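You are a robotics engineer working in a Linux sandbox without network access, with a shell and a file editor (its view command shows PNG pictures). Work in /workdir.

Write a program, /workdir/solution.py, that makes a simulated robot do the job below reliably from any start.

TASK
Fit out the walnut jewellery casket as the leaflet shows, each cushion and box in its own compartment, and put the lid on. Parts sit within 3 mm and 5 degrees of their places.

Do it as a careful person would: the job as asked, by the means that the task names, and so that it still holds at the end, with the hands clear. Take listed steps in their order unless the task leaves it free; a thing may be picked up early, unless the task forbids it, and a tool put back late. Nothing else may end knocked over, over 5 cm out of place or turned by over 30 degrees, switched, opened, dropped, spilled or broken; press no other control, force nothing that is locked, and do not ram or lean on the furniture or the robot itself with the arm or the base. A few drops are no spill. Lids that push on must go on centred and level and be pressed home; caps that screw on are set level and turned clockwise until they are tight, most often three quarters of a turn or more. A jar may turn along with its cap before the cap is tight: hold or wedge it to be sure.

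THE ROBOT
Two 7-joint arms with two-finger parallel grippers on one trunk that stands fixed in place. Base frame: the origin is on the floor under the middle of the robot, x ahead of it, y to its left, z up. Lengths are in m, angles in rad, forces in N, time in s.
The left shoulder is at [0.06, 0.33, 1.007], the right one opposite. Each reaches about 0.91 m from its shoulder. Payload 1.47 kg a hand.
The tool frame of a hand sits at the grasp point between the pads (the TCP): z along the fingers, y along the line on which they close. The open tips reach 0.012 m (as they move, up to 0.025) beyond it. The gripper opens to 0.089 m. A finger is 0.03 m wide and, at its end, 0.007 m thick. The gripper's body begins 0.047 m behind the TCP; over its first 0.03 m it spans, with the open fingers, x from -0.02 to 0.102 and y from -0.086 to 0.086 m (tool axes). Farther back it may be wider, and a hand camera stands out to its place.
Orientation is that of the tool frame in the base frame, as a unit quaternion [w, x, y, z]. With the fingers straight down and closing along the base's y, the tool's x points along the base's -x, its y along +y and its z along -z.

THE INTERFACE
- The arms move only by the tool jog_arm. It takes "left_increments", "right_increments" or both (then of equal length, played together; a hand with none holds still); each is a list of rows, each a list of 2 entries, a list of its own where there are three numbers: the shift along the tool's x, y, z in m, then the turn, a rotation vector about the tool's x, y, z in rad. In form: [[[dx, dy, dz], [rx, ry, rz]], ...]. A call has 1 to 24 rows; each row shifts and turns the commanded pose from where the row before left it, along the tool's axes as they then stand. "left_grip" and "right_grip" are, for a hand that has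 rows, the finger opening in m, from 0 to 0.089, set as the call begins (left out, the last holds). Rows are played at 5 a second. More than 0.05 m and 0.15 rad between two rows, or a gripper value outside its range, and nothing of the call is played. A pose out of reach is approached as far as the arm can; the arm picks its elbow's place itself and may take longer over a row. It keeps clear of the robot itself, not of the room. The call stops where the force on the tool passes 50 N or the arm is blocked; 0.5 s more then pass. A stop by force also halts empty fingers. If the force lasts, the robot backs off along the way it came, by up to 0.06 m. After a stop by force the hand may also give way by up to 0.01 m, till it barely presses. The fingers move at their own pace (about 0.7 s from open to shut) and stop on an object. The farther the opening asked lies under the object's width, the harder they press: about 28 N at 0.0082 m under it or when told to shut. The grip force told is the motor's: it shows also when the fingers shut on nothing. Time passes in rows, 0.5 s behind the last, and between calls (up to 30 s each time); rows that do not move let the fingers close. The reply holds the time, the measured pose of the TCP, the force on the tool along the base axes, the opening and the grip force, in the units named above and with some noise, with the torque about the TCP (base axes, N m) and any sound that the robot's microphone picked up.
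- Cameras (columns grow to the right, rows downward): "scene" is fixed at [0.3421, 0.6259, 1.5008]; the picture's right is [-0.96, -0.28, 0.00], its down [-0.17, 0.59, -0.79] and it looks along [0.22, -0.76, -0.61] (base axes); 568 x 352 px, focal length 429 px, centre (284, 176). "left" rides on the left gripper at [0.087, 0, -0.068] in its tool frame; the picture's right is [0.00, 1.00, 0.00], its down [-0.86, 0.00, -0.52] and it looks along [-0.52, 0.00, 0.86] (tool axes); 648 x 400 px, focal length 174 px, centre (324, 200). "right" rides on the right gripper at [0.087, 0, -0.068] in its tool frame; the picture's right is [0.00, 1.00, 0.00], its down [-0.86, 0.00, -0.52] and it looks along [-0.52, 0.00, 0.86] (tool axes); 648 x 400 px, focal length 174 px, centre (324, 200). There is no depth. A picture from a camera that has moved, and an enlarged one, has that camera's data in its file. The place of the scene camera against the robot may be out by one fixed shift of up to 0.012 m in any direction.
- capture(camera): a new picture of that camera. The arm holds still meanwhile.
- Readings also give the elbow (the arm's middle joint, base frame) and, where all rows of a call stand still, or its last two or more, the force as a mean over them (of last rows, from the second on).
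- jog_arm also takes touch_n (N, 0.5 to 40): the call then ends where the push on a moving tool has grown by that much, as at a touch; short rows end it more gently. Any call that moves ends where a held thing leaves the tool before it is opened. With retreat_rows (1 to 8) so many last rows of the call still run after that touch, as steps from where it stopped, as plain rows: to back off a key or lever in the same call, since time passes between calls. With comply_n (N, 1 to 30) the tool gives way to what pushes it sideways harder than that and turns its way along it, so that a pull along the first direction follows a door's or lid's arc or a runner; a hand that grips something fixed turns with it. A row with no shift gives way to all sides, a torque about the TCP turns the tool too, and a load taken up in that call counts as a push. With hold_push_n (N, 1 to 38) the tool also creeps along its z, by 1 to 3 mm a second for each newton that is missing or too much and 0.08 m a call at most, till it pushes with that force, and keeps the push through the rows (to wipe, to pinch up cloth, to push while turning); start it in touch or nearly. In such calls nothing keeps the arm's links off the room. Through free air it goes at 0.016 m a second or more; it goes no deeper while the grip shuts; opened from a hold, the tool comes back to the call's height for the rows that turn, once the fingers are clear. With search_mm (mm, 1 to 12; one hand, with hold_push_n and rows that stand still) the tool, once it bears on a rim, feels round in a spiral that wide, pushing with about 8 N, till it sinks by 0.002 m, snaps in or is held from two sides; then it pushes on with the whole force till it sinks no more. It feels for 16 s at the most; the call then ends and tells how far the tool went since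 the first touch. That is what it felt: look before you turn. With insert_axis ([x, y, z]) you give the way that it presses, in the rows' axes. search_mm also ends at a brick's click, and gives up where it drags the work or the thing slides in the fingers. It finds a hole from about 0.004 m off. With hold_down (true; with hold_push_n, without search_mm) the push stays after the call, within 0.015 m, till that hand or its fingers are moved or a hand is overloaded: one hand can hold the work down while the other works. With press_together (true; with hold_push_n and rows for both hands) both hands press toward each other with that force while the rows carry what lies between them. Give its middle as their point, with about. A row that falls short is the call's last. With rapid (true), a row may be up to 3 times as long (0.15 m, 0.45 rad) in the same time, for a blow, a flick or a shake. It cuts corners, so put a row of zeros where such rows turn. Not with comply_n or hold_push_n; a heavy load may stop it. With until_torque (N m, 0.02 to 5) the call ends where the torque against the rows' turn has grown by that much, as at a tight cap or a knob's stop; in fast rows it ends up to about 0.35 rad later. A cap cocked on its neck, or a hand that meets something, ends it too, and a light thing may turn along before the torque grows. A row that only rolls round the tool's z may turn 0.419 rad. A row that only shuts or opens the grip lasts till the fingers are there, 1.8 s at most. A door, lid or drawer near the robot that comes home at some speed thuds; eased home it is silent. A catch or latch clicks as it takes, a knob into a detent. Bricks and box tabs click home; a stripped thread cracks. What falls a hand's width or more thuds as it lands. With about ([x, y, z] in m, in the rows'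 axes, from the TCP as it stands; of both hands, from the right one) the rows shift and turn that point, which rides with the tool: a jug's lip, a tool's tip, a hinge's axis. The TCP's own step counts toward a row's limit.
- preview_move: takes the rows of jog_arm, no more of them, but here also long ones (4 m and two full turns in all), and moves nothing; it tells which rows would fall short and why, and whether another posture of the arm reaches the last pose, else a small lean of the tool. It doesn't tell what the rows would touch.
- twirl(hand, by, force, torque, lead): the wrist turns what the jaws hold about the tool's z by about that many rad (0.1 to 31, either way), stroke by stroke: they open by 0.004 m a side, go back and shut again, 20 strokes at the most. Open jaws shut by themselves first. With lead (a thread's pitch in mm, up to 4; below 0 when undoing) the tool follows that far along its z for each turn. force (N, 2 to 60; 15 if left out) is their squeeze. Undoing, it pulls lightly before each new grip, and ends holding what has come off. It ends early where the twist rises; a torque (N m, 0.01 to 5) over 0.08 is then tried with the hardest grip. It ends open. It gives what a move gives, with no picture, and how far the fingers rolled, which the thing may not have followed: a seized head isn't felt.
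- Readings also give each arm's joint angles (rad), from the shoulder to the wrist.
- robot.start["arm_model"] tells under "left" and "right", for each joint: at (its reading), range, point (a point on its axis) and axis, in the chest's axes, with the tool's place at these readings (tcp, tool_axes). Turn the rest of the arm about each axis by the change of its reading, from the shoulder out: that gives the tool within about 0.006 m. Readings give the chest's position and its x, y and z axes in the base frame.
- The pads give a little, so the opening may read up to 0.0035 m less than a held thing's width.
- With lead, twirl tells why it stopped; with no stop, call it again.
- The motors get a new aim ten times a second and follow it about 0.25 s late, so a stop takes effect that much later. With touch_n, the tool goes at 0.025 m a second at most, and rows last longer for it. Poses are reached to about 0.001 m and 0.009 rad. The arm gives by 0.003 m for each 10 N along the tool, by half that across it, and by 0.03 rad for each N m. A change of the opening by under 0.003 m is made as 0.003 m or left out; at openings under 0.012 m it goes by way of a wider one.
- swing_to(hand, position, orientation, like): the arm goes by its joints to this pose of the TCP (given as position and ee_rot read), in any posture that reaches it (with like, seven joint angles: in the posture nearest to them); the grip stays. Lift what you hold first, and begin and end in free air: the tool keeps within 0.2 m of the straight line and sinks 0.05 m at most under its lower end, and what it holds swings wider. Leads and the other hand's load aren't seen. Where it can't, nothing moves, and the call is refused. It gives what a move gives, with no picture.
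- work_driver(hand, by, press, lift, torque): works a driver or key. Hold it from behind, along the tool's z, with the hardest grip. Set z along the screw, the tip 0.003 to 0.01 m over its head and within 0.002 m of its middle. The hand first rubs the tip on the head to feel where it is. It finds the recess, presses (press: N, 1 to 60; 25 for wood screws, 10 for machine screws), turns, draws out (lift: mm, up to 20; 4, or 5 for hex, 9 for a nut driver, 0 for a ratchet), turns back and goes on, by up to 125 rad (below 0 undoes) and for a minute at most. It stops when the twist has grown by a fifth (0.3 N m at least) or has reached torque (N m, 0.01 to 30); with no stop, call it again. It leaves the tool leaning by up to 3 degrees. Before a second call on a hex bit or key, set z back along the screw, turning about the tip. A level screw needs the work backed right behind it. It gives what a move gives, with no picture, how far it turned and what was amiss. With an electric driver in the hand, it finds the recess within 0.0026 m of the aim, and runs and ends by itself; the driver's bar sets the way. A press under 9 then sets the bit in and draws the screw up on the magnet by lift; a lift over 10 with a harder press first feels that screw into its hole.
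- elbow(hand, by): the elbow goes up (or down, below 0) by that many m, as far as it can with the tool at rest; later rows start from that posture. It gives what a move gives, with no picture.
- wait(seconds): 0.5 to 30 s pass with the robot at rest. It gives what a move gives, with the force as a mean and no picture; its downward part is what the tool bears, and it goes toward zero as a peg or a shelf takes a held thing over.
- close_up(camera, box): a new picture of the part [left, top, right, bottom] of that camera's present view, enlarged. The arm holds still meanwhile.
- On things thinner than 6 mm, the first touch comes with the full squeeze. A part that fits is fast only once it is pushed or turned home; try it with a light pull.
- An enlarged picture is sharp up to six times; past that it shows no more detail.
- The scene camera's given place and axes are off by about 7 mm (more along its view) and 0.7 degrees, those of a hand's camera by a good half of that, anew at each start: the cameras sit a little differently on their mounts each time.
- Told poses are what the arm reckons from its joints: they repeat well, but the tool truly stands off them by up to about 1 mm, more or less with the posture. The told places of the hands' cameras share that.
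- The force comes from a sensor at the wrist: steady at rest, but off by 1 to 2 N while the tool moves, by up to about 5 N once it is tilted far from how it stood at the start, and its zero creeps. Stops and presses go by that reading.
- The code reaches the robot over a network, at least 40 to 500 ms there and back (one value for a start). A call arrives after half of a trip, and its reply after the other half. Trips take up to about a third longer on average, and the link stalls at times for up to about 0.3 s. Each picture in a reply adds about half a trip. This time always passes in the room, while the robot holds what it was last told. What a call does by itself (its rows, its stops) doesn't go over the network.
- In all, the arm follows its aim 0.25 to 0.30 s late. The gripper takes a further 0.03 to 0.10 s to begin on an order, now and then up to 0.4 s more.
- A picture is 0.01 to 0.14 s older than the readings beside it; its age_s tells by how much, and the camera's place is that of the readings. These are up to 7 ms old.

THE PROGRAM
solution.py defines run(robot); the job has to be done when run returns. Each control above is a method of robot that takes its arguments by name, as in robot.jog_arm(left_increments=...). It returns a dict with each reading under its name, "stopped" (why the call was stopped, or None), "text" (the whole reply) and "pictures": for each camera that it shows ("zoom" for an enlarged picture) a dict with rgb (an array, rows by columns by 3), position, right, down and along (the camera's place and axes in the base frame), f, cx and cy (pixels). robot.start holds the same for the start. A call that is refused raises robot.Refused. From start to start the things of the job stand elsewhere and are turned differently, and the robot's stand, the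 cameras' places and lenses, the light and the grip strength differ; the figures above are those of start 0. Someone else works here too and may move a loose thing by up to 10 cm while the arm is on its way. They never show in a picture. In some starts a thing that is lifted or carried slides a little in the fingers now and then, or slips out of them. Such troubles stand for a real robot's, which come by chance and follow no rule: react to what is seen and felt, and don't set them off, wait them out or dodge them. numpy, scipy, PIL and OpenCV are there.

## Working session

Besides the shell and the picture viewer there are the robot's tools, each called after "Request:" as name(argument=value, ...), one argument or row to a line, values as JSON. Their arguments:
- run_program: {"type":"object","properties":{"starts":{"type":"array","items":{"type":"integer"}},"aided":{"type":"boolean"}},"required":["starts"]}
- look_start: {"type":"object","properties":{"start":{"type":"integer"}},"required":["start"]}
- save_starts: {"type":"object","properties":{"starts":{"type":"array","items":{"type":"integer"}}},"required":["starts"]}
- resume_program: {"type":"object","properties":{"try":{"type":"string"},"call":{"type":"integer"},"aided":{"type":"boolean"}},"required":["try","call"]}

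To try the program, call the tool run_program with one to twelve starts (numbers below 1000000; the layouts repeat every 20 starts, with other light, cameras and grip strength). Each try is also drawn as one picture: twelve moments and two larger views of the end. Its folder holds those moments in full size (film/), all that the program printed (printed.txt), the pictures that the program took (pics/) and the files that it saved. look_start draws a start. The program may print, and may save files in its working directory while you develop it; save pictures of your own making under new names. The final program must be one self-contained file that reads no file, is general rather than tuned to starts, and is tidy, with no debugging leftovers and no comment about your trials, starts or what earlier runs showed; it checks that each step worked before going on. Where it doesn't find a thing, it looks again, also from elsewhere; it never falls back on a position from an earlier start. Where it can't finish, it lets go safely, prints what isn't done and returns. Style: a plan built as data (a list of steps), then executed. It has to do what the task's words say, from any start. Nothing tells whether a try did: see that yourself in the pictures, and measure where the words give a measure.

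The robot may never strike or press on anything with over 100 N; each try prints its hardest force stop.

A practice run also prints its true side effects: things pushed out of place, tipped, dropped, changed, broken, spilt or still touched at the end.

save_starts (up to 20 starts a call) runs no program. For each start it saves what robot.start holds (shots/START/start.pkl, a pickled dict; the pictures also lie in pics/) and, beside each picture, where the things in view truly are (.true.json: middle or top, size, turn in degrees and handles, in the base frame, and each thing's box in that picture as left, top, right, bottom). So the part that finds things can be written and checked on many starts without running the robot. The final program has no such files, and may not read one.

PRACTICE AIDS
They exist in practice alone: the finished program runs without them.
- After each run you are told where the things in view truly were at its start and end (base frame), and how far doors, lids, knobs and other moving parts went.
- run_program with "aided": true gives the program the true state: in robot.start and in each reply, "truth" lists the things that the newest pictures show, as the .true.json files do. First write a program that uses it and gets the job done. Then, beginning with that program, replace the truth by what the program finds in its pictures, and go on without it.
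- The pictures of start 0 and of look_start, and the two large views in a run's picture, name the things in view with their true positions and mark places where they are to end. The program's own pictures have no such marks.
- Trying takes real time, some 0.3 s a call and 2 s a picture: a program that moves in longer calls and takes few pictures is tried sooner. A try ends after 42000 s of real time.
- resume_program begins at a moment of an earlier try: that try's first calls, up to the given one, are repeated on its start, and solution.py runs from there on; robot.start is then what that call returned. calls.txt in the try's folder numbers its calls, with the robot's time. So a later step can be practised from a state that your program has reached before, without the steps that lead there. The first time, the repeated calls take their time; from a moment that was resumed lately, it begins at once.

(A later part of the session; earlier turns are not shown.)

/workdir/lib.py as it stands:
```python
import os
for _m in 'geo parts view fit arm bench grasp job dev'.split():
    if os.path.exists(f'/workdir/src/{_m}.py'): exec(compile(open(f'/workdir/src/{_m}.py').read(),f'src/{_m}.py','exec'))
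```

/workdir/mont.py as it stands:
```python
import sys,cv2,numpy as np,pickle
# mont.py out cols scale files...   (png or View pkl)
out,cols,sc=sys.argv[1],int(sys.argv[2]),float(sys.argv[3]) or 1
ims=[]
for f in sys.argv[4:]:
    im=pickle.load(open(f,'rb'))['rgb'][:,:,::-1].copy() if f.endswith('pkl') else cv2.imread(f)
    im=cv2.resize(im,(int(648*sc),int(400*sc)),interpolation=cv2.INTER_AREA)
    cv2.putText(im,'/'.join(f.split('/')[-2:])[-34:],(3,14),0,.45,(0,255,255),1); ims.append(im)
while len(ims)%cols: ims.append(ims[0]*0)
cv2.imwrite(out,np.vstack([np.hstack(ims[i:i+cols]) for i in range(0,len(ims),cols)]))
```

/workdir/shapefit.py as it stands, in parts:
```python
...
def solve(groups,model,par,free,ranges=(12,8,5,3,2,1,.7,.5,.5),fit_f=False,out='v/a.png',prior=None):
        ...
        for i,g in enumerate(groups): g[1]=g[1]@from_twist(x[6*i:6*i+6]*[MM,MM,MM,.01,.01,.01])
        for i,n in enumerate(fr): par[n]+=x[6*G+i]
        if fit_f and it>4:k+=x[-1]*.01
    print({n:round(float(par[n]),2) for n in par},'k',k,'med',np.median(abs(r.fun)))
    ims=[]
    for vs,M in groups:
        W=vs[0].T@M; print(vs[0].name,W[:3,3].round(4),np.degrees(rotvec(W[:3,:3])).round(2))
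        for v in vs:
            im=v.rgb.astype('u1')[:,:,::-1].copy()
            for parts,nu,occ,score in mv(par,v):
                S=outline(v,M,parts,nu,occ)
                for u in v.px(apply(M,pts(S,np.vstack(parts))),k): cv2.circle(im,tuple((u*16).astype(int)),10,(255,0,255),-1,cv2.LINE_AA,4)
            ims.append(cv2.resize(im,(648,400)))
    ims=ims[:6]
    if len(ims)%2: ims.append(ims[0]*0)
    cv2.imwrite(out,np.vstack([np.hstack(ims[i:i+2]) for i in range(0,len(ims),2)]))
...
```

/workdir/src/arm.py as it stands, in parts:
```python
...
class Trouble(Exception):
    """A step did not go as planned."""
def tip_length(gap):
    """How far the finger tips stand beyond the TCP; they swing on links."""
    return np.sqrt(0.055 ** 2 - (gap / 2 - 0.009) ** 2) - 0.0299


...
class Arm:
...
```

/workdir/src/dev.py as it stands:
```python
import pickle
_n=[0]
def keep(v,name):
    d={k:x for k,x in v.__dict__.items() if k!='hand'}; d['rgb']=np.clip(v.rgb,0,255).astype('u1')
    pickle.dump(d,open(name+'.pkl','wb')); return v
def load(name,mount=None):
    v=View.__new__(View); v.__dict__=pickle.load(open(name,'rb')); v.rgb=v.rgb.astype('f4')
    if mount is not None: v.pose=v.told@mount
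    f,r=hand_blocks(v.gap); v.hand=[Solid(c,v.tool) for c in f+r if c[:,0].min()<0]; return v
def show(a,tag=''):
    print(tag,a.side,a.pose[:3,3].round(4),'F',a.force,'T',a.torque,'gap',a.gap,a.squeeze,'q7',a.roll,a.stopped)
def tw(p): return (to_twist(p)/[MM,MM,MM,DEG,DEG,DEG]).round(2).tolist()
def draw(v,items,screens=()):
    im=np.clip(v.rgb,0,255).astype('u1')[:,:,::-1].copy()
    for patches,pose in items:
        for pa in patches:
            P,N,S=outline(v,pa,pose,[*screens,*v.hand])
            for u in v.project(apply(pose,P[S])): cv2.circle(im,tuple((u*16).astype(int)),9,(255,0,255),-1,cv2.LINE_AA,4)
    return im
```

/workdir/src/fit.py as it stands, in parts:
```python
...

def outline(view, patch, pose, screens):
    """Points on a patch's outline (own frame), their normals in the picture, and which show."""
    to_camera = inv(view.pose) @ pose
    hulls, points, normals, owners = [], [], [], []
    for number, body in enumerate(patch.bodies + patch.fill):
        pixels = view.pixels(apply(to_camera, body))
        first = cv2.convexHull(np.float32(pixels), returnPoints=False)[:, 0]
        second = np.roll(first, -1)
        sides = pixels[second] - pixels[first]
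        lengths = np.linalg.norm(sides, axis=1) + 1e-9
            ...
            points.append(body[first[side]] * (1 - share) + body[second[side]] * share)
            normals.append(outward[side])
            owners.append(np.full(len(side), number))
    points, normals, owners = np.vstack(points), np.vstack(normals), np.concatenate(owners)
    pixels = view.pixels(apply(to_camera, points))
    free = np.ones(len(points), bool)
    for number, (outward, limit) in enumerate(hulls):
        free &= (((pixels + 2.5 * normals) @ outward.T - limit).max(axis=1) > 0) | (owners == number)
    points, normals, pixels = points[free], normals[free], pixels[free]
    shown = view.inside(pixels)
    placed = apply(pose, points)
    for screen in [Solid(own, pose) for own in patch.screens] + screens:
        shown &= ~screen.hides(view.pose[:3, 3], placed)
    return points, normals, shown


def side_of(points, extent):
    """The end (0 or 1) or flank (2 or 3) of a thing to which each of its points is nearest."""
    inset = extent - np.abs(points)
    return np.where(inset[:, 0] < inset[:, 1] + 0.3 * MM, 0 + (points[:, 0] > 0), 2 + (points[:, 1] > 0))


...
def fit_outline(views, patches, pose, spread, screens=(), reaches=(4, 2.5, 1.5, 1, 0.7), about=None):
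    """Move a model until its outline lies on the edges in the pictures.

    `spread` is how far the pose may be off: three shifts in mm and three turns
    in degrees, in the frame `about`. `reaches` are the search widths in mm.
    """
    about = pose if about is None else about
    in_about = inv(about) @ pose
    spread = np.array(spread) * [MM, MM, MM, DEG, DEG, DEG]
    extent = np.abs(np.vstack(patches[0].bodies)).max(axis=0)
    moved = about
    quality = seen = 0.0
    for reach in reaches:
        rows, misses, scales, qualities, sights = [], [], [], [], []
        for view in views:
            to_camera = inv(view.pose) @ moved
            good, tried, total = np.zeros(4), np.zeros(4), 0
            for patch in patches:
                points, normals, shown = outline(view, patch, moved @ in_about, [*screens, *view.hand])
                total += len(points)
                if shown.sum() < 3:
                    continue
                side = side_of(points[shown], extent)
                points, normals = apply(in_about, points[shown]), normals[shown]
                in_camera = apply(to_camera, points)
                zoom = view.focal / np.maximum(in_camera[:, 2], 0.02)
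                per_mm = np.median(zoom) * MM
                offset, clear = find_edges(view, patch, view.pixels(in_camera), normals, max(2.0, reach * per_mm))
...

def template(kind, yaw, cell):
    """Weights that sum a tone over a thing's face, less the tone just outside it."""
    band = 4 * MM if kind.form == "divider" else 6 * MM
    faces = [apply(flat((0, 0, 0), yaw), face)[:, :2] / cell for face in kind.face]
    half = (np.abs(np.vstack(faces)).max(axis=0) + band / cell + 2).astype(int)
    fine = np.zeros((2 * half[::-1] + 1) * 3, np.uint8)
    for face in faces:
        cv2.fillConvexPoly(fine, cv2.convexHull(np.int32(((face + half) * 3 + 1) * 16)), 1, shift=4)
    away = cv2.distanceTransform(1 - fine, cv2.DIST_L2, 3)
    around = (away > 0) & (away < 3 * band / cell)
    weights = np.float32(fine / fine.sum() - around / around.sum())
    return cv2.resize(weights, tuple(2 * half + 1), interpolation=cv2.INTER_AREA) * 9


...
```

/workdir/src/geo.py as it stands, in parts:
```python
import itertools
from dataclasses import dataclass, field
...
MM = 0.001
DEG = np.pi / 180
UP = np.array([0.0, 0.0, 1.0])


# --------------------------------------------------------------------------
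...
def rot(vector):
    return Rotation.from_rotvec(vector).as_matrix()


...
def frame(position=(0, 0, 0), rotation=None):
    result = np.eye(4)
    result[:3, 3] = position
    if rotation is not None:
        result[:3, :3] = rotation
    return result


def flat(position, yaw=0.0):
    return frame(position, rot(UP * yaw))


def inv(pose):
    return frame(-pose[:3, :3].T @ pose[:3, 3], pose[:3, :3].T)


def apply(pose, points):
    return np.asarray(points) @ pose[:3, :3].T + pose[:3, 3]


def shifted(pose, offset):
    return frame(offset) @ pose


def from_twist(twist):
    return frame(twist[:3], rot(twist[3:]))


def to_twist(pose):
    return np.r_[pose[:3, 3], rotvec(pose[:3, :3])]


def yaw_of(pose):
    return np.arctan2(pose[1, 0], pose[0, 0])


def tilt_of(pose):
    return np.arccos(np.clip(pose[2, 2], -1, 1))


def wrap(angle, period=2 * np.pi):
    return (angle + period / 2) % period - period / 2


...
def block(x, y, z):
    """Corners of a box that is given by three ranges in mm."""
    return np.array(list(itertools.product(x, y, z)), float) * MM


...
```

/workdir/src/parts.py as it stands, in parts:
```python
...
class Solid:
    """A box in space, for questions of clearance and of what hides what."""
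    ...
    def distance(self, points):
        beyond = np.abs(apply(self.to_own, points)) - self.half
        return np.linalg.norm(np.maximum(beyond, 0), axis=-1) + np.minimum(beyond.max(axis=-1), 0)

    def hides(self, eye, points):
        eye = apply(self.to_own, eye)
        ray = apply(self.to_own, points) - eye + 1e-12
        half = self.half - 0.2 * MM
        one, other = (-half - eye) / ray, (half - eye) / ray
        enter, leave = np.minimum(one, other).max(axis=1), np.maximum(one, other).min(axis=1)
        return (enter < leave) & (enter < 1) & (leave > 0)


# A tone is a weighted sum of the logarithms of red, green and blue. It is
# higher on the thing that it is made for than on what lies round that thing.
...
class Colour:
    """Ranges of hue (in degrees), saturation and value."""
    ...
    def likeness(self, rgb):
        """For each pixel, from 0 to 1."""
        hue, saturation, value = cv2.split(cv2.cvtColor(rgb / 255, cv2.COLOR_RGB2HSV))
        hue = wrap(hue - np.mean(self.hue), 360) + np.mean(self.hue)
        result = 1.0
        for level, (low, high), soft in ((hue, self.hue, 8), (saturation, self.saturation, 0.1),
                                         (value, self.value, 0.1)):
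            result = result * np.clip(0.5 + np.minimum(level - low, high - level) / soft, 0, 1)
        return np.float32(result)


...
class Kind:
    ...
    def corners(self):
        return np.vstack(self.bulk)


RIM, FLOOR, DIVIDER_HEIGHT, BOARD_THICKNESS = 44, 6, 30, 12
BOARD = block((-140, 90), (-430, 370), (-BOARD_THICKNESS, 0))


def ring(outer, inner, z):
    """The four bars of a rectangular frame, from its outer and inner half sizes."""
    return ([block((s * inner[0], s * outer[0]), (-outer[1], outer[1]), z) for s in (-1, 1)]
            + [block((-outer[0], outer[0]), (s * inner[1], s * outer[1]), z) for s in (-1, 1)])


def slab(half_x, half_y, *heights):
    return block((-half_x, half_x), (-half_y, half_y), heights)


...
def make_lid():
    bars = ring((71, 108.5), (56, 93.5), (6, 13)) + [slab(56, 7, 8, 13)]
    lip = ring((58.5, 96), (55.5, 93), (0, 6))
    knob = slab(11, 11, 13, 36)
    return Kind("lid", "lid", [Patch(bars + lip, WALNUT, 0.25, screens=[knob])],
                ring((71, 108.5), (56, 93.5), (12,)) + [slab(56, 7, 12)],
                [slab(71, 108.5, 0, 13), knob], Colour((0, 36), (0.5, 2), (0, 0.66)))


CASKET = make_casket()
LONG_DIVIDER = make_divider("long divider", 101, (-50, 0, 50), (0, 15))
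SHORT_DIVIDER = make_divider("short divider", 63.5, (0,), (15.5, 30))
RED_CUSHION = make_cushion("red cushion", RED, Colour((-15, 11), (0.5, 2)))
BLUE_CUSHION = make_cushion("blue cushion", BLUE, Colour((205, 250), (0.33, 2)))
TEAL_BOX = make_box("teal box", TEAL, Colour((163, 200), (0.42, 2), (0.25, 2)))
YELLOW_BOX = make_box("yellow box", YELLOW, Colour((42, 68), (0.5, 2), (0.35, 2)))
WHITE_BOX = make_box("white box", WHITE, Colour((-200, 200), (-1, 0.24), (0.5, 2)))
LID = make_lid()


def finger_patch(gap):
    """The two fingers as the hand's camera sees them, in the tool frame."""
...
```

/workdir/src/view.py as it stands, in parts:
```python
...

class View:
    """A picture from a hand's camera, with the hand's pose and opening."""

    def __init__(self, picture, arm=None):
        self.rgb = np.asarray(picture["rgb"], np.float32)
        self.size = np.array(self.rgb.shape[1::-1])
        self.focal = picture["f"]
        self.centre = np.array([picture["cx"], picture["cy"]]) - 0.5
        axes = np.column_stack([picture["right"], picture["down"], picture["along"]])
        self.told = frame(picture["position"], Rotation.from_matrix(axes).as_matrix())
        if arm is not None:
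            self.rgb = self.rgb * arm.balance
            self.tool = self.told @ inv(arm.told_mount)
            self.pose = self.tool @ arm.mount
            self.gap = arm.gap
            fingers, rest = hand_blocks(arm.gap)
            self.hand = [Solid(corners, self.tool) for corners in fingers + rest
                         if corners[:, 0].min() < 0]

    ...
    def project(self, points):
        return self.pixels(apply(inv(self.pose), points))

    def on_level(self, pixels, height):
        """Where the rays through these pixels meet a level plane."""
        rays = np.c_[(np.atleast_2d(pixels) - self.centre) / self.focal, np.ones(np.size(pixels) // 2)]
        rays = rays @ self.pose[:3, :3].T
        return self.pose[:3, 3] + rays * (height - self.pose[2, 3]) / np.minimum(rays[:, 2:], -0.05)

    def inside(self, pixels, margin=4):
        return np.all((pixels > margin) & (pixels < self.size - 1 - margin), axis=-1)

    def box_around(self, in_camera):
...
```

View /workdir/v/a.png

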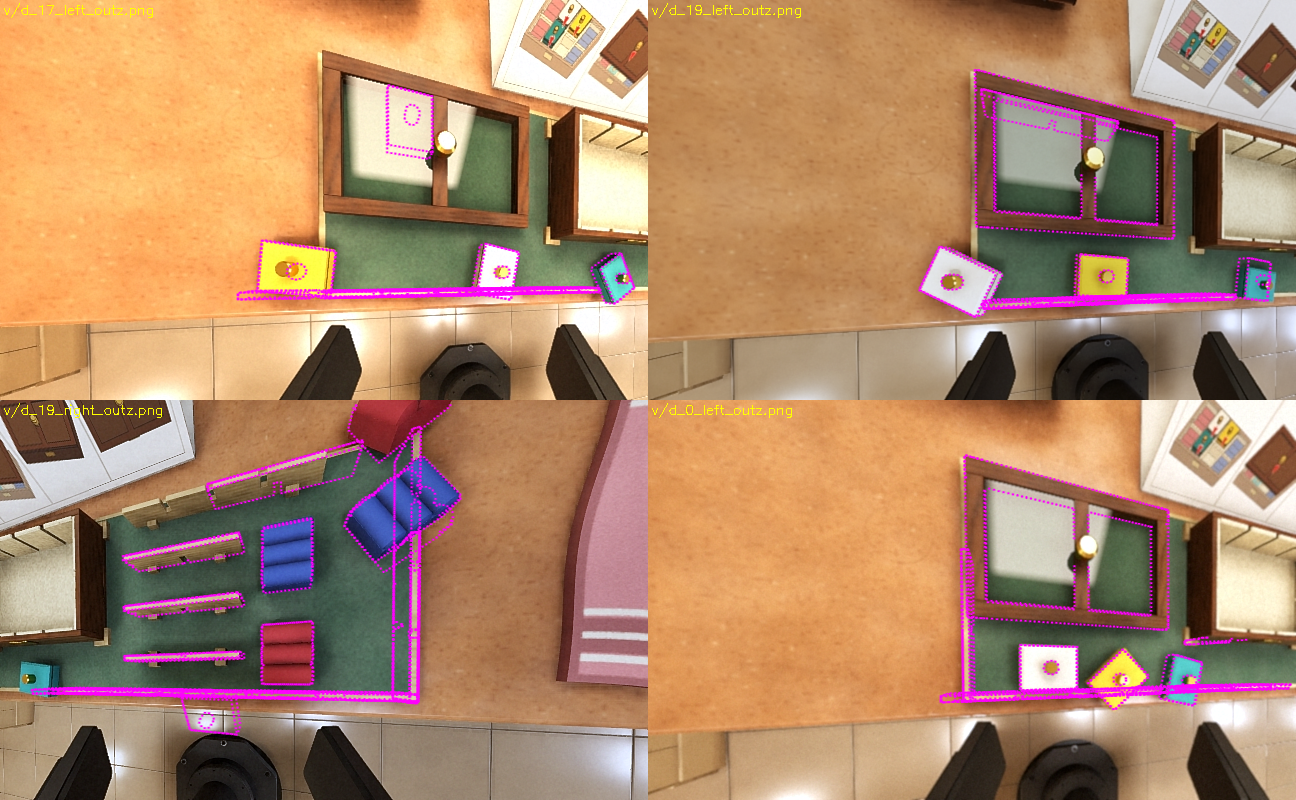

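```bash
cd /workdir && python - <<'E'
p=open('src/parts.py').read()
p=p.replace("Colour((0, 36), (0.5, 2), (0, 0.66))","Colour((0, 36), (0.42, 2), (0, 0.54))")
p=p.replace("LID = make_lid()\n","LID = make_lid()\nMAT_GREEN = Colour((85, 160), (0.12, 0.5))\n")
open('src/parts.py','w').write(p)
v=open('src/view.py').read()
v=v.replace("            self.rgb = self.rgb * arm.balance\n","            self.rgb = evenly_exposed(self.rgb * arm.balance)\n")
v=v.replace('''class View:''','''def evenly_exposed(rgb):
    """Scale a picture so that the green mat, if it shows, is always equally bright."""
    coarse = np.ascontiguousarray(rgb[::4, ::4])
    mat = coarse[MAT_GREEN.likeness(coarse) > 0.5, 1]
    return rgb * np.float32(np.clip(92 / np.percentile(mat, 70), 0.6, 1.4)) if len(mat) > 400 else rgb


class View:''')
v=v.replace('''    def on_level(self, pixels, height):
        """Where the rays through these pixels meet a level plane."""
        rays = np.c_[(np.atleast_2d(pixels) - self.centre) / self.focal, np.ones(np.size(pixels) // 2)]
        rays = rays @ self.pose[:3, :3].T
        return self.pose[:3, 3] + rays * (height - self.pose[2, 3]) / np.minimum(rays[:, 2:], -0.05)

    def inside(self, pixels, margin=4):
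        return np.all((pixels > margin) & (pixels < self.size - 1 - margin), axis=-1)
''','''    def shows(self, points, screens=()):
        """Which points are in the picture, with neither the hand nor a screen before them."""
        pixels = self.project(points)
        shown = np.all((pixels > 4) & (pixels < self.size - 5), axis=1)
        for screen in [*screens, *self.hand]:
            shown &= ~screen.hides(self.pose[:3, 3], points)
        return shown

    def colours(self, grid):
        pixels = np.float32(self.project(grid))
        return cv2.remap(cv2.GaussianBlur(self.rgb, (0, 0), 0.8), pixels[..., 0], pixels[..., 1],
                         cv2.INTER_LINEAR)
''')
open('src/view.py','w').write(v)
f=open('src/fit.py').read()
a=f.index("    points, normals, pixels = points[free]"); b=f.index("def side_of")
f=f[:a]+"    return points[free], normals[free], view.shows(apply(pose, points[free]), screens)\n\n\n"+f[b:]
f=f.replace("[*screens, *view.hand])\n                total","screens)\n                total")
f=f[:f.index("def template(")]+'''CELL = 2 * MM


@functools.lru_cache(maxsize=None)
def template(kind, degrees):
    """Weights that take the mean over a thing's face, less the mean just outside it."""
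    band = 4 * MM if kind.form == "divider" else 6 * MM
    faces = [apply(flat((0, 0, 0), degrees * DEG), face)[:, :2] / CELL for face in kind.face]
    half = (np.abs(np.vstack(faces)).max(axis=0) + band / CELL + 2).astype(int)
    fine = np.zeros((2 * half[::-1] + 1) * 3, np.uint8)
    for face in faces:
        cv2.fillConvexPoly(fine, cv2.convexHull(np.int32(((face + half) * 3 + 1) * 16)), 1, shift=4)
    away = cv2.distanceTransform(1 - fine, cv2.DIST_L2, 3)
    around = (away > 0) & (away < 3 * band / CELL)
    weights = np.float32(fine / fine.sum() - around / around.sum())
    return cv2.resize(weights, tuple(2 * half + 1), interpolation=cv2.INTER_AREA) * 9


def level_grid(area, height):
    low, high = area.min(axis=0), area.max(axis=0)
    xs, ys = np.meshgrid(np.arange(low[0], high[0], CELL), np.arange(low[1], high[1], CELL))
    return np.dstack([xs, ys, np.full(xs.shape, height)])


def rough_places(view, kind, base, area, count, screens=(), degrees=None):
    """The likeliest poses of a level thing in `area` of the frame `base`."""
    degrees = degrees or range(0, 180, 15 if kind.form in ("cushion", "box") else 3)
    grid = level_grid(area, kind.face[0][0, 2])
    points = apply(base, grid)
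    likeness = kind.colour.likeness(view.colours(points))
    alike = likeness > 0
    likeness[alike] *= view.shows(points[alike], screens)
    if likeness.sum() < 60:
        return []
    scores = np.array([cv2.filter2D(likeness, -1, template(kind, angle), borderType=cv2.BORDER_REPLICATE)
                       for angle in degrees])
    best = scores.max(axis=0)
    poses = []
    while len(poses) < count and best.max() > 0.25:
        row, column = np.unravel_index(best.argmax(), best.shape)
        poses.append(base @ flat((*grid[row, column, :2], 0), degrees[scores[:, row, column].argmax()] * DEG))
        cv2.circle(best, (int(column), int(row)), 9 if kind.form == "divider" else 18, 0, -1)
    return poses


def has_colour(view, kind, pose, screens=()):
    """Whether most of the face that should show at this pose has the kind's colour."""
    shares = np.array(list(itertools.product(np.linspace(0.15, 0.85, 6), repeat=2)))
    points = apply(pose, np.vstack([face.min(axis=0) + np.ptp(face, axis=0) * np.c_[shares, shares[:, 0]]
                                    for face in kind.face]))
    points = points[view.shows(points, screens)]
    return len(points) >= 6 and kind.colour.likeness(view.colours(points[None])).mean() > 0.5
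'''
open('src/fit.py','w').write(f)
g=open('src/geo.py').read()
open('src/geo.py','w').write(g.replace("import itertools","import functools\nimport itertools"))
E
cat > src/bench.py <<'E'
# --------------------------------------------------------------------------
# What is known of the bench
# --------------------------------------------------------------------------

RIM_CENTRE = frame((0, 0, RIM * MM))
WIDE_SEARCH = (8, 6, 4, 2.5, 1.5, 1)


@dataclass(eq=False)
class Thing:
    kind: Kind
    pose: np.ndarray
    placed: bool = False

    @property
    def corners(self):
        return apply(self.pose, self.kind.corners)

    @property
    def middle(self):
        return apply(self.pose, self.kind.bulk[0].mean(axis=0))

    def solids(self):
        return [Solid(corners, self.pose) for corners in self.kind.bulk]

    def overlaps(self, other):
        return clearance(apply(self.pose, self.kind.skin), other.solids()) < -2 * MM \
            or np.linalg.norm(self.middle - other.middle) < 15 * MM


class Bench:
    """The casket's frame, the things that stay where they are, and the parts."""

    def __init__(self, base, stock):
        self.base = base
        self.stock = stock      # how many parts there are of each kind
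        self.things = []
        self.holders = []
        self.leaflet = self._easel(base @ frame((0.095, 0, 0)), 400)

    @staticmethod
    def _easel(foot, half_width):
        leaning = foot @ frame(-BOARD_THICKNESS * MM * UP, rot([0, 26 * DEG, 0]))
        return Solid(block((0, 100), (-half_width, half_width), (0, 305)), leaning)

    def at(self, x, y, z):
        return apply(self.base, np.array([x, y, z]) * MM)

    def local(self, points):
        return apply(inv(self.base), points)

    @property
    def casket(self):
        return Thing(CASKET, self.base)

    def loose(self, kind):
        return [thing for thing in self.things if thing.kind is kind and not thing.placed]

    def parts(self, without=None):
        return [solid for thing in self.things if thing is not without for solid in thing.solids()]

    def screens(self, without=None):
        return [self.leaflet, *self.casket.solids(), *self.parts(without)]

    def obstacles(self, without=None):
        table = block((-250, 600), (-900, 900), (-60, -BOARD_THICKNESS))
        clutter = block((170, 600), (-900, 900), (-20, 50))
        ground = [Solid(corners, self.base) for corners in (BOARD, table, clutter, slab(80, 118, 0, 10))]
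        return self.screens(without) + self.holders + ground

    def find_leaflet(self, view):
        """Place the leaflet by its lower edge, so that the hands can keep off it."""
        grid = level_grid(block((92, 190), (-420, 420), (0,)), -BOARD_THICKNESS * MM)
        white = np.uint8(WHITE_BOX.colour.likeness(view.colours(apply(self.base, grid))) > 0.3)
        white = cv2.morphologyEx(white, cv2.MORPH_CLOSE, np.ones((5, 5)))
        white = cv2.morphologyEx(white, cv2.MORPH_OPEN, np.ones((45, 3)))
        rows = np.nonzero(white.any(axis=1))[0]
        if len(rows) * CELL > 0.35:
            edge = grid[rows, white[rows].argmax(axis=1)]
            edge = edge[edge[:, 0] < np.median(edge[:, 0]) + 15 * MM]
            slope, x = np.polyfit(edge[:, 1], edge[:, 0], 1)
            y = (edge[0, 1] + edge[-1, 1]) / 2
            self.leaflet = self._easel(self.base @ flat((x + slope * y - 3 * MM, y, 0), -slope),
                                       np.ptp(edge[:, 1]) / MM / 2 + 3)

    def note_holders(self):
        """The blocks in which the dividers stand stay behind when those are taken."""
        self.holders = [Solid(slab(thing.kind.corners[:, 0].max() / MM, 12, 0, 9), thing.pose)
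                        for thing in self.things if thing.kind.form == "divider"]

    def resting_poses(self, kind, rough):
        """The ways in which a part may lie near a rough pose, each with its spread."""
        if kind.form in ("divider", "lid"):
            for along, aside in ((0, 0), (0, 3), (0, -3), (12, 0), (-12, 0)):
                yield rough @ frame((along * MM, aside * MM, 0)), (8, 8, 0.7, 0.3, 0.3, 4)
            return
        offset = self.local(rough[:3, 3]) - BOARD.mean(axis=0)
        beyond = (np.abs(offset) - np.ptp(BOARD, axis=0) / 2)[:2] / MM
        for turn in (0, 90, 30, -30, 60, -60):
            level = rough @ flat((0, 0, 0), turn * DEG)
            if beyond.max() < 12:
                yield level, (10, 10, 0.7, 0.4, 0.4, 15)
            else:
                yield shifted(level, -BOARD_THICKNESS * MM * UP), (10, 10, 1, 0.4, 0.4, 15)
            for axis in np.nonzero((beyond > -12) & (beyond < 45))[0]:
                out = self.base[:3, axis] * np.sign(offset[axis])
                tipped = rot(np.cross(UP, out) * 22 * DEG) @ level[:3, :3]
                yield frame(level[:3, 3] - 5 * MM * out - 2 * MM * UP, tipped), (10, 10, 5, 12, 12, 15)

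    def update(self, views, area):
        """Find anew all loose parts in an area of the casket's frame."""
        region = Solid(np.vstack([area - UP, area + UP]), self.base)
        earlier = [thing for thing in self.things if not thing.placed and region.distance(thing.middle) < 0]
        self.things = [thing for thing in self.things if thing not in earlier]
        found = []
        for kind, count in self.stock.items():
            count -= sum(thing.placed for thing in self.things if thing.kind is kind)
            for thing in self._search(views, kind, area, count, earlier):
                if sum(other.kind is kind for other in found) < count and not any(map(thing.overlaps, found)):
                    self.things = [other for other in self.things if other.placed or not thing.overlaps(other)]
                    self.things.append(thing)
                    found.append(thing)
            for stale in self.loose(kind)[:-count or None]:
                self.things.remove(stale)
        return found

    def _search(self, views, kind, area, count, earlier):
        """The parts of one kind that the pictures agree on, the surest first."""
        screens = [self.leaflet, *self.casket.solids()]
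        masks = screens + [solid for thing in self.things if thing.kind is not kind for solid in thing.solids()]
        if kind.form == "divider":
            trim = frame(BOARD.mean(axis=0) * (1, 1, 0))
            masks = masks + [Solid(bar, self.base @ trim) for bar in ring((400, 700), (97, 375), (29, 31))]
        fits = []
        for view in views if count else []:
            for rough in rough_places(view, kind, self.base, area, count + 3, masks):
                if not has_colour(view, kind, rough, masks) or any(
                        fit.quality > 0.75 and Thing(kind, fit.pose).overlaps(Thing(kind, rough)) for fit in fits):
                    continue
                near = [solid for thing in earlier + self.things for solid in thing.solids()
                        if 30 * MM < np.linalg.norm(thing.pose[:3, 3] - rough[:3, 3]) < 0.15
                        and not thing.overlaps(Thing(kind, rough))]
                fit = best_fit(views, kind, self.resting_poses(kind, rough), screens + near)
                if fit.quality > 0.55 and fit.seen > 0.55 and has_colour(view, kind, fit.pose, masks):
                    fits.append(fit)
        return [Thing(kind, fit.pose) for fit in sorted(fits, key=lambda fit: -fit.quality * fit.seen)]


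def best_fit(views, kind, starts, screens=(), enough=0.85):
    """The best fit from several (pose, spread) starts."""
    fits = []
    for pose, spread in starts:
        fits.append(fit_outline(views, kind.patches, pose, spread, screens, WIDE_SEARCH))
        if fits[-1].quality > enough:
            break
    return max(fits, key=lambda fit: fit.quality)


def find_casket(view):
    """The casket's frame from one picture, at whatever height the table is."""
    area = block((400, 950), (-450, 450), (0,))
    starts = [(pose, (10, 10, 10, 0.3, 0.3, 3)) for height in np.arange(0.76, 0.9, 0.008)
              for pose in rough_places(view, CASKET, frame(UP * height), area, 1, degrees=range(-30, 31, 3))]
    if starts:
        fit = best_fit([view], CASKET, starts)
        if fit.quality > 0.75 and fit.seen > 0.7:
            return flat(fit.pose[:3, 3], yaw_of(fit.pose))
    return None


def fit_mount(arm, base, casket_views, finger_views):
    """Work out how the camera truly sits on the hand. Gives the casket's frame as this arm finds it."""
    for reaches in ((10, 8, 6, 4, 2.5, 1.5), WIDE_SEARCH, (2.5, 1.5, 1, 0.7, 0.5)):
        rims, pads = [], []
        for view in casket_views + finger_views:
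            view.pose = view.tool @ arm.mount
        for view in casket_views:
            fit = fit_outline([view], CASKET.patches, base, (8, 8, 8, 1, 1, 2), (), reaches, base @ RIM_CENTRE)
            if fit.quality > 0.7:
                rims.append((view.tool, inv(view.pose) @ fit.pose @ RIM_CENTRE))
        for view in finger_views:
            view.hand = []
            pad = frame(UP * (tip_length(view.gap) - 12 * MM))
            fit = fit_outline([view], [finger_patch(view.gap)], view.tool, (6, 6, 6, 0.4, 0.4, 0.4), (),
                              reaches, view.tool @ pad)
            if fit.quality > 0.65:
                pads.append((pad[:3, 3], (inv(view.pose) @ fit.pose @ pad)[:3, 3]))

        def misses(x):
            mount, rim = arm.told_mount @ from_twist(x[:6]), base @ flat(x[6:9], x[9]) @ RIM_CENTRE
            return np.concatenate(
                [to_twist(inv(rim) @ tool @ mount @ seen) / UNITS / (0.4, 0.4, 0.4, 0.3, 0.3, 0.1) for tool, seen in rims]
                + [(apply(mount, seen) - pad) / (0.3 * MM) for pad, seen in pads]
                + [x[:6] / UNITS / (4, 4, 4, 0.4, 0.4, 0.4), x[6:] / 0.02])

        x = least_squares(misses, np.zeros(10), x_scale=MM, loss="soft_l1", f_scale=2).x
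        arm.mount, base = arm.told_mount @ from_twist(x[:6]), base @ flat(x[6:9], x[9])
    if len(rims) < 2 or not pads:
        raise Trouble(f"the {arm.side} camera could not be calibrated")
    return base
E
python - <<'E'
import os
os.chdir('/workdir')
g=open('src/geo.py').read()
g=g.replace("UP = np.array([0.0, 0.0, 1.0])\n","UP = np.array([0.0, 0.0, 1.0])\nUNITS = np.array([MM, MM, MM, DEG, DEG, DEG])\n")
g+='''

def skin_points(corners, spacing):
    """Points all over the surface of a block, at most `spacing` mm apart."""
    low, high = corners.min(axis=0), corners.max(axis=0)
    lines = [np.linspace(a, b, int((b - a) / MM / spacing) + 2) for a, b in zip(low, high)]
    points = np.stack(np.meshgrid(*lines), axis=-1).reshape(-1, 3)
    return points[((points == low) | (points == high)).any(axis=1)]
'''
open('src/geo.py','w').write(g)
f=open('src/fit.py').read()
open('src/fit.py','w').write(f.replace("np.array(spread) * [MM, MM, MM, DEG, DEG, DEG]","UNITS * spread"))
p=open('src/parts.py').read()
p=p.replace('''        return np.vstack(self.bulk)
''','''        return np.vstack(self.bulk)

    @functools.cached_property
    def skin(self):
        return np.vstack([skin_points(corners, 5) for corners in self.bulk])
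''')
p=p.replace('''# A tone is''','''def clearance(points, solids):
    """The least distance from any of the points to any of the solids, up to 5 cm."""
    middle = points.mean(axis=0)
    radius = np.linalg.norm(points - middle, axis=1).max()
    return min([0.05] + [solid.distance(points).min() for solid in solids
                         if solid.distance(middle) < radius + 0.05])


# A tone is''')
open('src/parts.py','w').write(p)
d=open('src/dev.py').read()
open('src/dev.py','w').write(d.replace("[*screens,*v.hand]","screens").replace("im=v.rgb.astype('u1')","im=np.clip(v.rgb,0,255).astype('u1')"))
E
cat > t5.py <<'E'
from lib import *
import time,sys
STOCK={LID:1,RED_CUSHION:2,BLUE_CUSHION:2,TEAL_BOX:1,YELLOW_BOX:1,WHITE_BOX:1,LONG_DIVIDER:1,SHORT_DIVIDER:3}
for s in [int(x) for x in sys.argv[1:]] or (0,2,6,10,13,14,17,19):
    D=f'runs/009_start{s}/'; Ct,T,M,st=pickle.load(open(D+'truth.pkl','rb'))
    class Rb: start=st
    A={k:Arm(Rb,k) for k in('right','left')}
    def L(side,n):
        g=np.median(load(D+side+'_out.pkl').rgb[350:395,216:432].reshape(-1,3),0)
        v=load(D+(n if n=='first' else f'{side}_{n}')+'.pkl'); v.rgb=evenly_exposed(v.rgb*(g.max()/g)**.7); v.pose=v.tool@A[side].mount; return v
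    t0=time.time()
    C=find_casket(L('right','first'))
    for side in A: C=fit_mount(A[side],C,[L(side,f'cal{i}') for i in range(3)],[L(side,f'fin{i}') for i in (60,15)])
    B=Bench(C,STOCK); B.find_leaflet(L('right','mid')); t1=time.time()
    lf=inv(C)@inv(B.leaflet.to_own)@frame(-B.leaflet.half*[1,0,1])
    B.update([L('right','outz'),L('right','first')],block((-190,190),(-560,-60),(0,)))
    B.update([L('left','outz'),L('right','first')],block((-190,190),(-60,540),(0,)))
    o=[]
    for th in B.things:
        k=th.kind; c=apply(th.pose,[0,0,.015 if k is not LID else .018]); e=min(np.linalg.norm(c-t['centre']) for t in T if (k.name if k.form=='divider' else k.form) in t['name'])*1000
        o.append(f"{k.name[:3]}{'' if e<5 else '!!'+str(tw(inv(C)@th.pose)[:2])}:{e:.0f}"+(f'/T{tilt_of(th.pose)/DEG:.0f}' if tilt_of(th.pose)>.05 else ''))
    print(s,len(o),*o,'leaf',(lf[:2,3]*1000).round(),(B.leaflet.half[1]*1000).round(),round(t1-t0,1),round(time.time()-t1,1))
E
python t5.py
```

```text
0 5 red:1 lid:1 tea:1 yel:1 whi:1 leaf [111. -42.] 227.0 4.7 20.9
2 12 red:1 blu:1 blu:2/T37 lon:1 sho:1 sho:2 sho:1 lid:2 red:2 tea:1 yel:1 whi:1 leaf [119.  12.] 227.0 4.7 20.5
6 12 red:1 red:1 blu:1 blu:1/T22 lon:1 sho:0 sho:1 lid:1 tea:2 yel:2 whi:5/T20 sho!![14.26, 89.62]:309 leaf [119. -17.] 226.0 4.6 18.0
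10 12 red:1 red:1 blu:1 blu:0 lon:1 sho:0 sho:1 sho:1 lid:3 tea:1 yel:2 whi:2 leaf [118. -29.] 226.0 4.9 17.9
13 11 red:0 red:1 blu:1 blu:2/T22 tea:1 lon:2 sho:0 sho:1 lid:1 yel:3 whi:2 leaf [113. -42.] 225.0 4.6 18.2
14 11 red:1/T20 red:0 blu:1/T21 blu:0 lon:2 sho:1 sho:1 lid:1 tea:1 yel:1 whi:1 leaf [115. -18.] 227.0 4.5 17.4Traceback (most recent call last):
  File "/workdir/t5.py", line 13, in <module>
    for side in A: C=fit_mount(A[side],C,[L(side,f'cal{i}') for i in range(3)],[L(side,f'fin{i}') for i in (60,15)])
                     ~~~~~~~~~^^^^^^^^^^^^^^^^^^^^^^^^^^^^^^^^^^^^^^^^^^^^^^^^^^^^^^^^^^^^^^^^^^^^^^^^^^^^^^^^^^^^^^
  File "src/bench.py", line 178, in fit_mount
    fit = fit_outline([view], CASKET.patches, base, (8, 8, 8, 1, 1, 2), (), reaches, base @ RIM_CENTRE)
                                                                                     ~~~~~^~~~~~~~~~~~
ValueError: matmul: Input operand 0 does not have enough dimensions (has 0, gufunc core with signature (n?,k),(k,m?)->(n?,m?) requires 1)
```

```bash
cd /workdir && python - <<'E'
p=open('src/parts.py').read()
a=p.index("    def hides(self"); b=p.index("def clearance(")
p=p[:a].rstrip()+'''


def hidden(points, solids, eye):
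    """Which points have a solid between them and the eye."""
    frames = np.array([solid.to_own for solid in solids]).reshape(-1, 4, 4)
    half = np.array([solid.half for solid in solids]).reshape(-1, 3, 1) - 0.2 * MM
    origin = (frames @ np.r_[eye, 1])[:, :3, None]
    pace = 1 / (frames[:, :3, :3] @ (points - eye).T + 1e-12)
    middle, span = -origin * pace, half * np.abs(pace)
    enter, leave = (middle - span).max(axis=1), (middle + span).min(axis=1)
    return ((enter < leave) & (enter < 1) & (leave > 0)).any(axis=0)


'''+p[b:]
a=p.index("        hue, saturation, value = cv2.split"); b=p.index("@dataclass(eq=False)\nclass Kind")
p=p[:a]+'''        def within(level, low, high, soft):
            return np.clip(0.5 + np.minimum(level - low, high - level) / soft, 0, 1)

        hue, saturation, value = cv2.split(cv2.cvtColor(rgb / 255, cv2.COLOR_RGB2HSV))
        hue = wrap(hue - np.mean(self.hue), 360) + np.mean(self.hue)
        pale = within(saturation, -1, 0.13, 0.06)
        return np.float32(np.maximum(within(hue, *self.hue, 8), pale)
                          * within(saturation, *self.saturation, 0.1) * within(value, *self.value, 0.1))


'''+p[b:]
p=p.replace("Colour((85, 160), (0.12, 0.5))","Colour((85, 160), (0.18, 0.5))")
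open('src/parts.py','w').write(p)
v=open('src/view.py').read()
a=v.index("        shown = np.all("); b=v.index("    def colours")
v=v[:a]+'''        inside = np.all((pixels > 4) & (pixels < self.size - 5), axis=1)
        return inside & ~hidden(points, [*screens, *self.hand], self.pose[:3, 3])

'''+v[b:]
open('src/view.py','w').write(v)
f=open('src/fit.py').read()
f=f.replace("    return points[free], normals[free], view.shows(apply(pose, points[free]), screens)","    screens = [*screens, *(Solid(own, pose) for own in patch.screens)]\n    return points[free], normals[free], view.shows(apply(pose, points[free]), screens)")
open('src/fit.py','w').write(f)
E
export OMP_NUM_THREADS=1 OPENBLAS_NUM_THREADS=1; python -m cProfile -s tottime t5.py 0 | head -24;  python mont.py v/a.png 2 1 runs/009_start0/{first,right_outz}.pkl
```

```text
0 6 red:1 blu:1 lid:0 tea:1 yel:1 whi:1 leaf [111. -42.] 227.0 4.0 17.8
         9395494 function calls (9347479 primitive calls) in 22.455 seconds

   Ordered by: internal time

   ncalls  tottime  percall  cumtime  percall filename:lineno(function)
     1242    4.071    0.003    4.071    0.003 {filter2D}
    10797    2.013    0.000    5.062    0.000 fit.py:52(find_edges)
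    11336    1.685    0.000    6.596    0.001 fit.py:16(outline)
   273607    1.336    0.000    1.336    0.000 {method 'reduce' of 'numpy.ufunc' objects}
    11471    1.027    0.000    1.620    0.000 parts.py:19(hidden)
    95884    0.998    0.000    1.377    0.000 _index_tricks_impl.py:344(__getitem__)
      502    0.989    0.002   15.794    0.031 fit.py:73(fit_outline)
    32527    0.790    0.000    0.790    0.000 {remap}
    21594    0.546    0.000    0.546    0.000 {built-in method scipy.ndimage._nd_image.correlate1d}
    64798    0.532    0.000    0.532    0.000 view.py:31(pixels)
    89574    0.496    0.000    0.509    0.000 geo.py:45(apply)
62116/31058    0.407    0.000    0.568    0.000 numeric.py:1219(roll)
   380988    0.304    0.000    0.305    0.000 {built-in method numpy.array}
    21594    0.245    0.000    0.484    0.000 _filters.py:656(_gaussian_kernel1d)
     4589    0.211    0.000    0.576    0.000 geo.py:25(rotvec)
    96360    0.206    0.000    0.316    0.000 numeric.py:1420(normalize_axis_tuple)
    31739    0.205    0.000    0.205    0.000 {convexHull}
    43156    0.205    0.000    0.631    0.000 _linalg.py:2623(norm)
```

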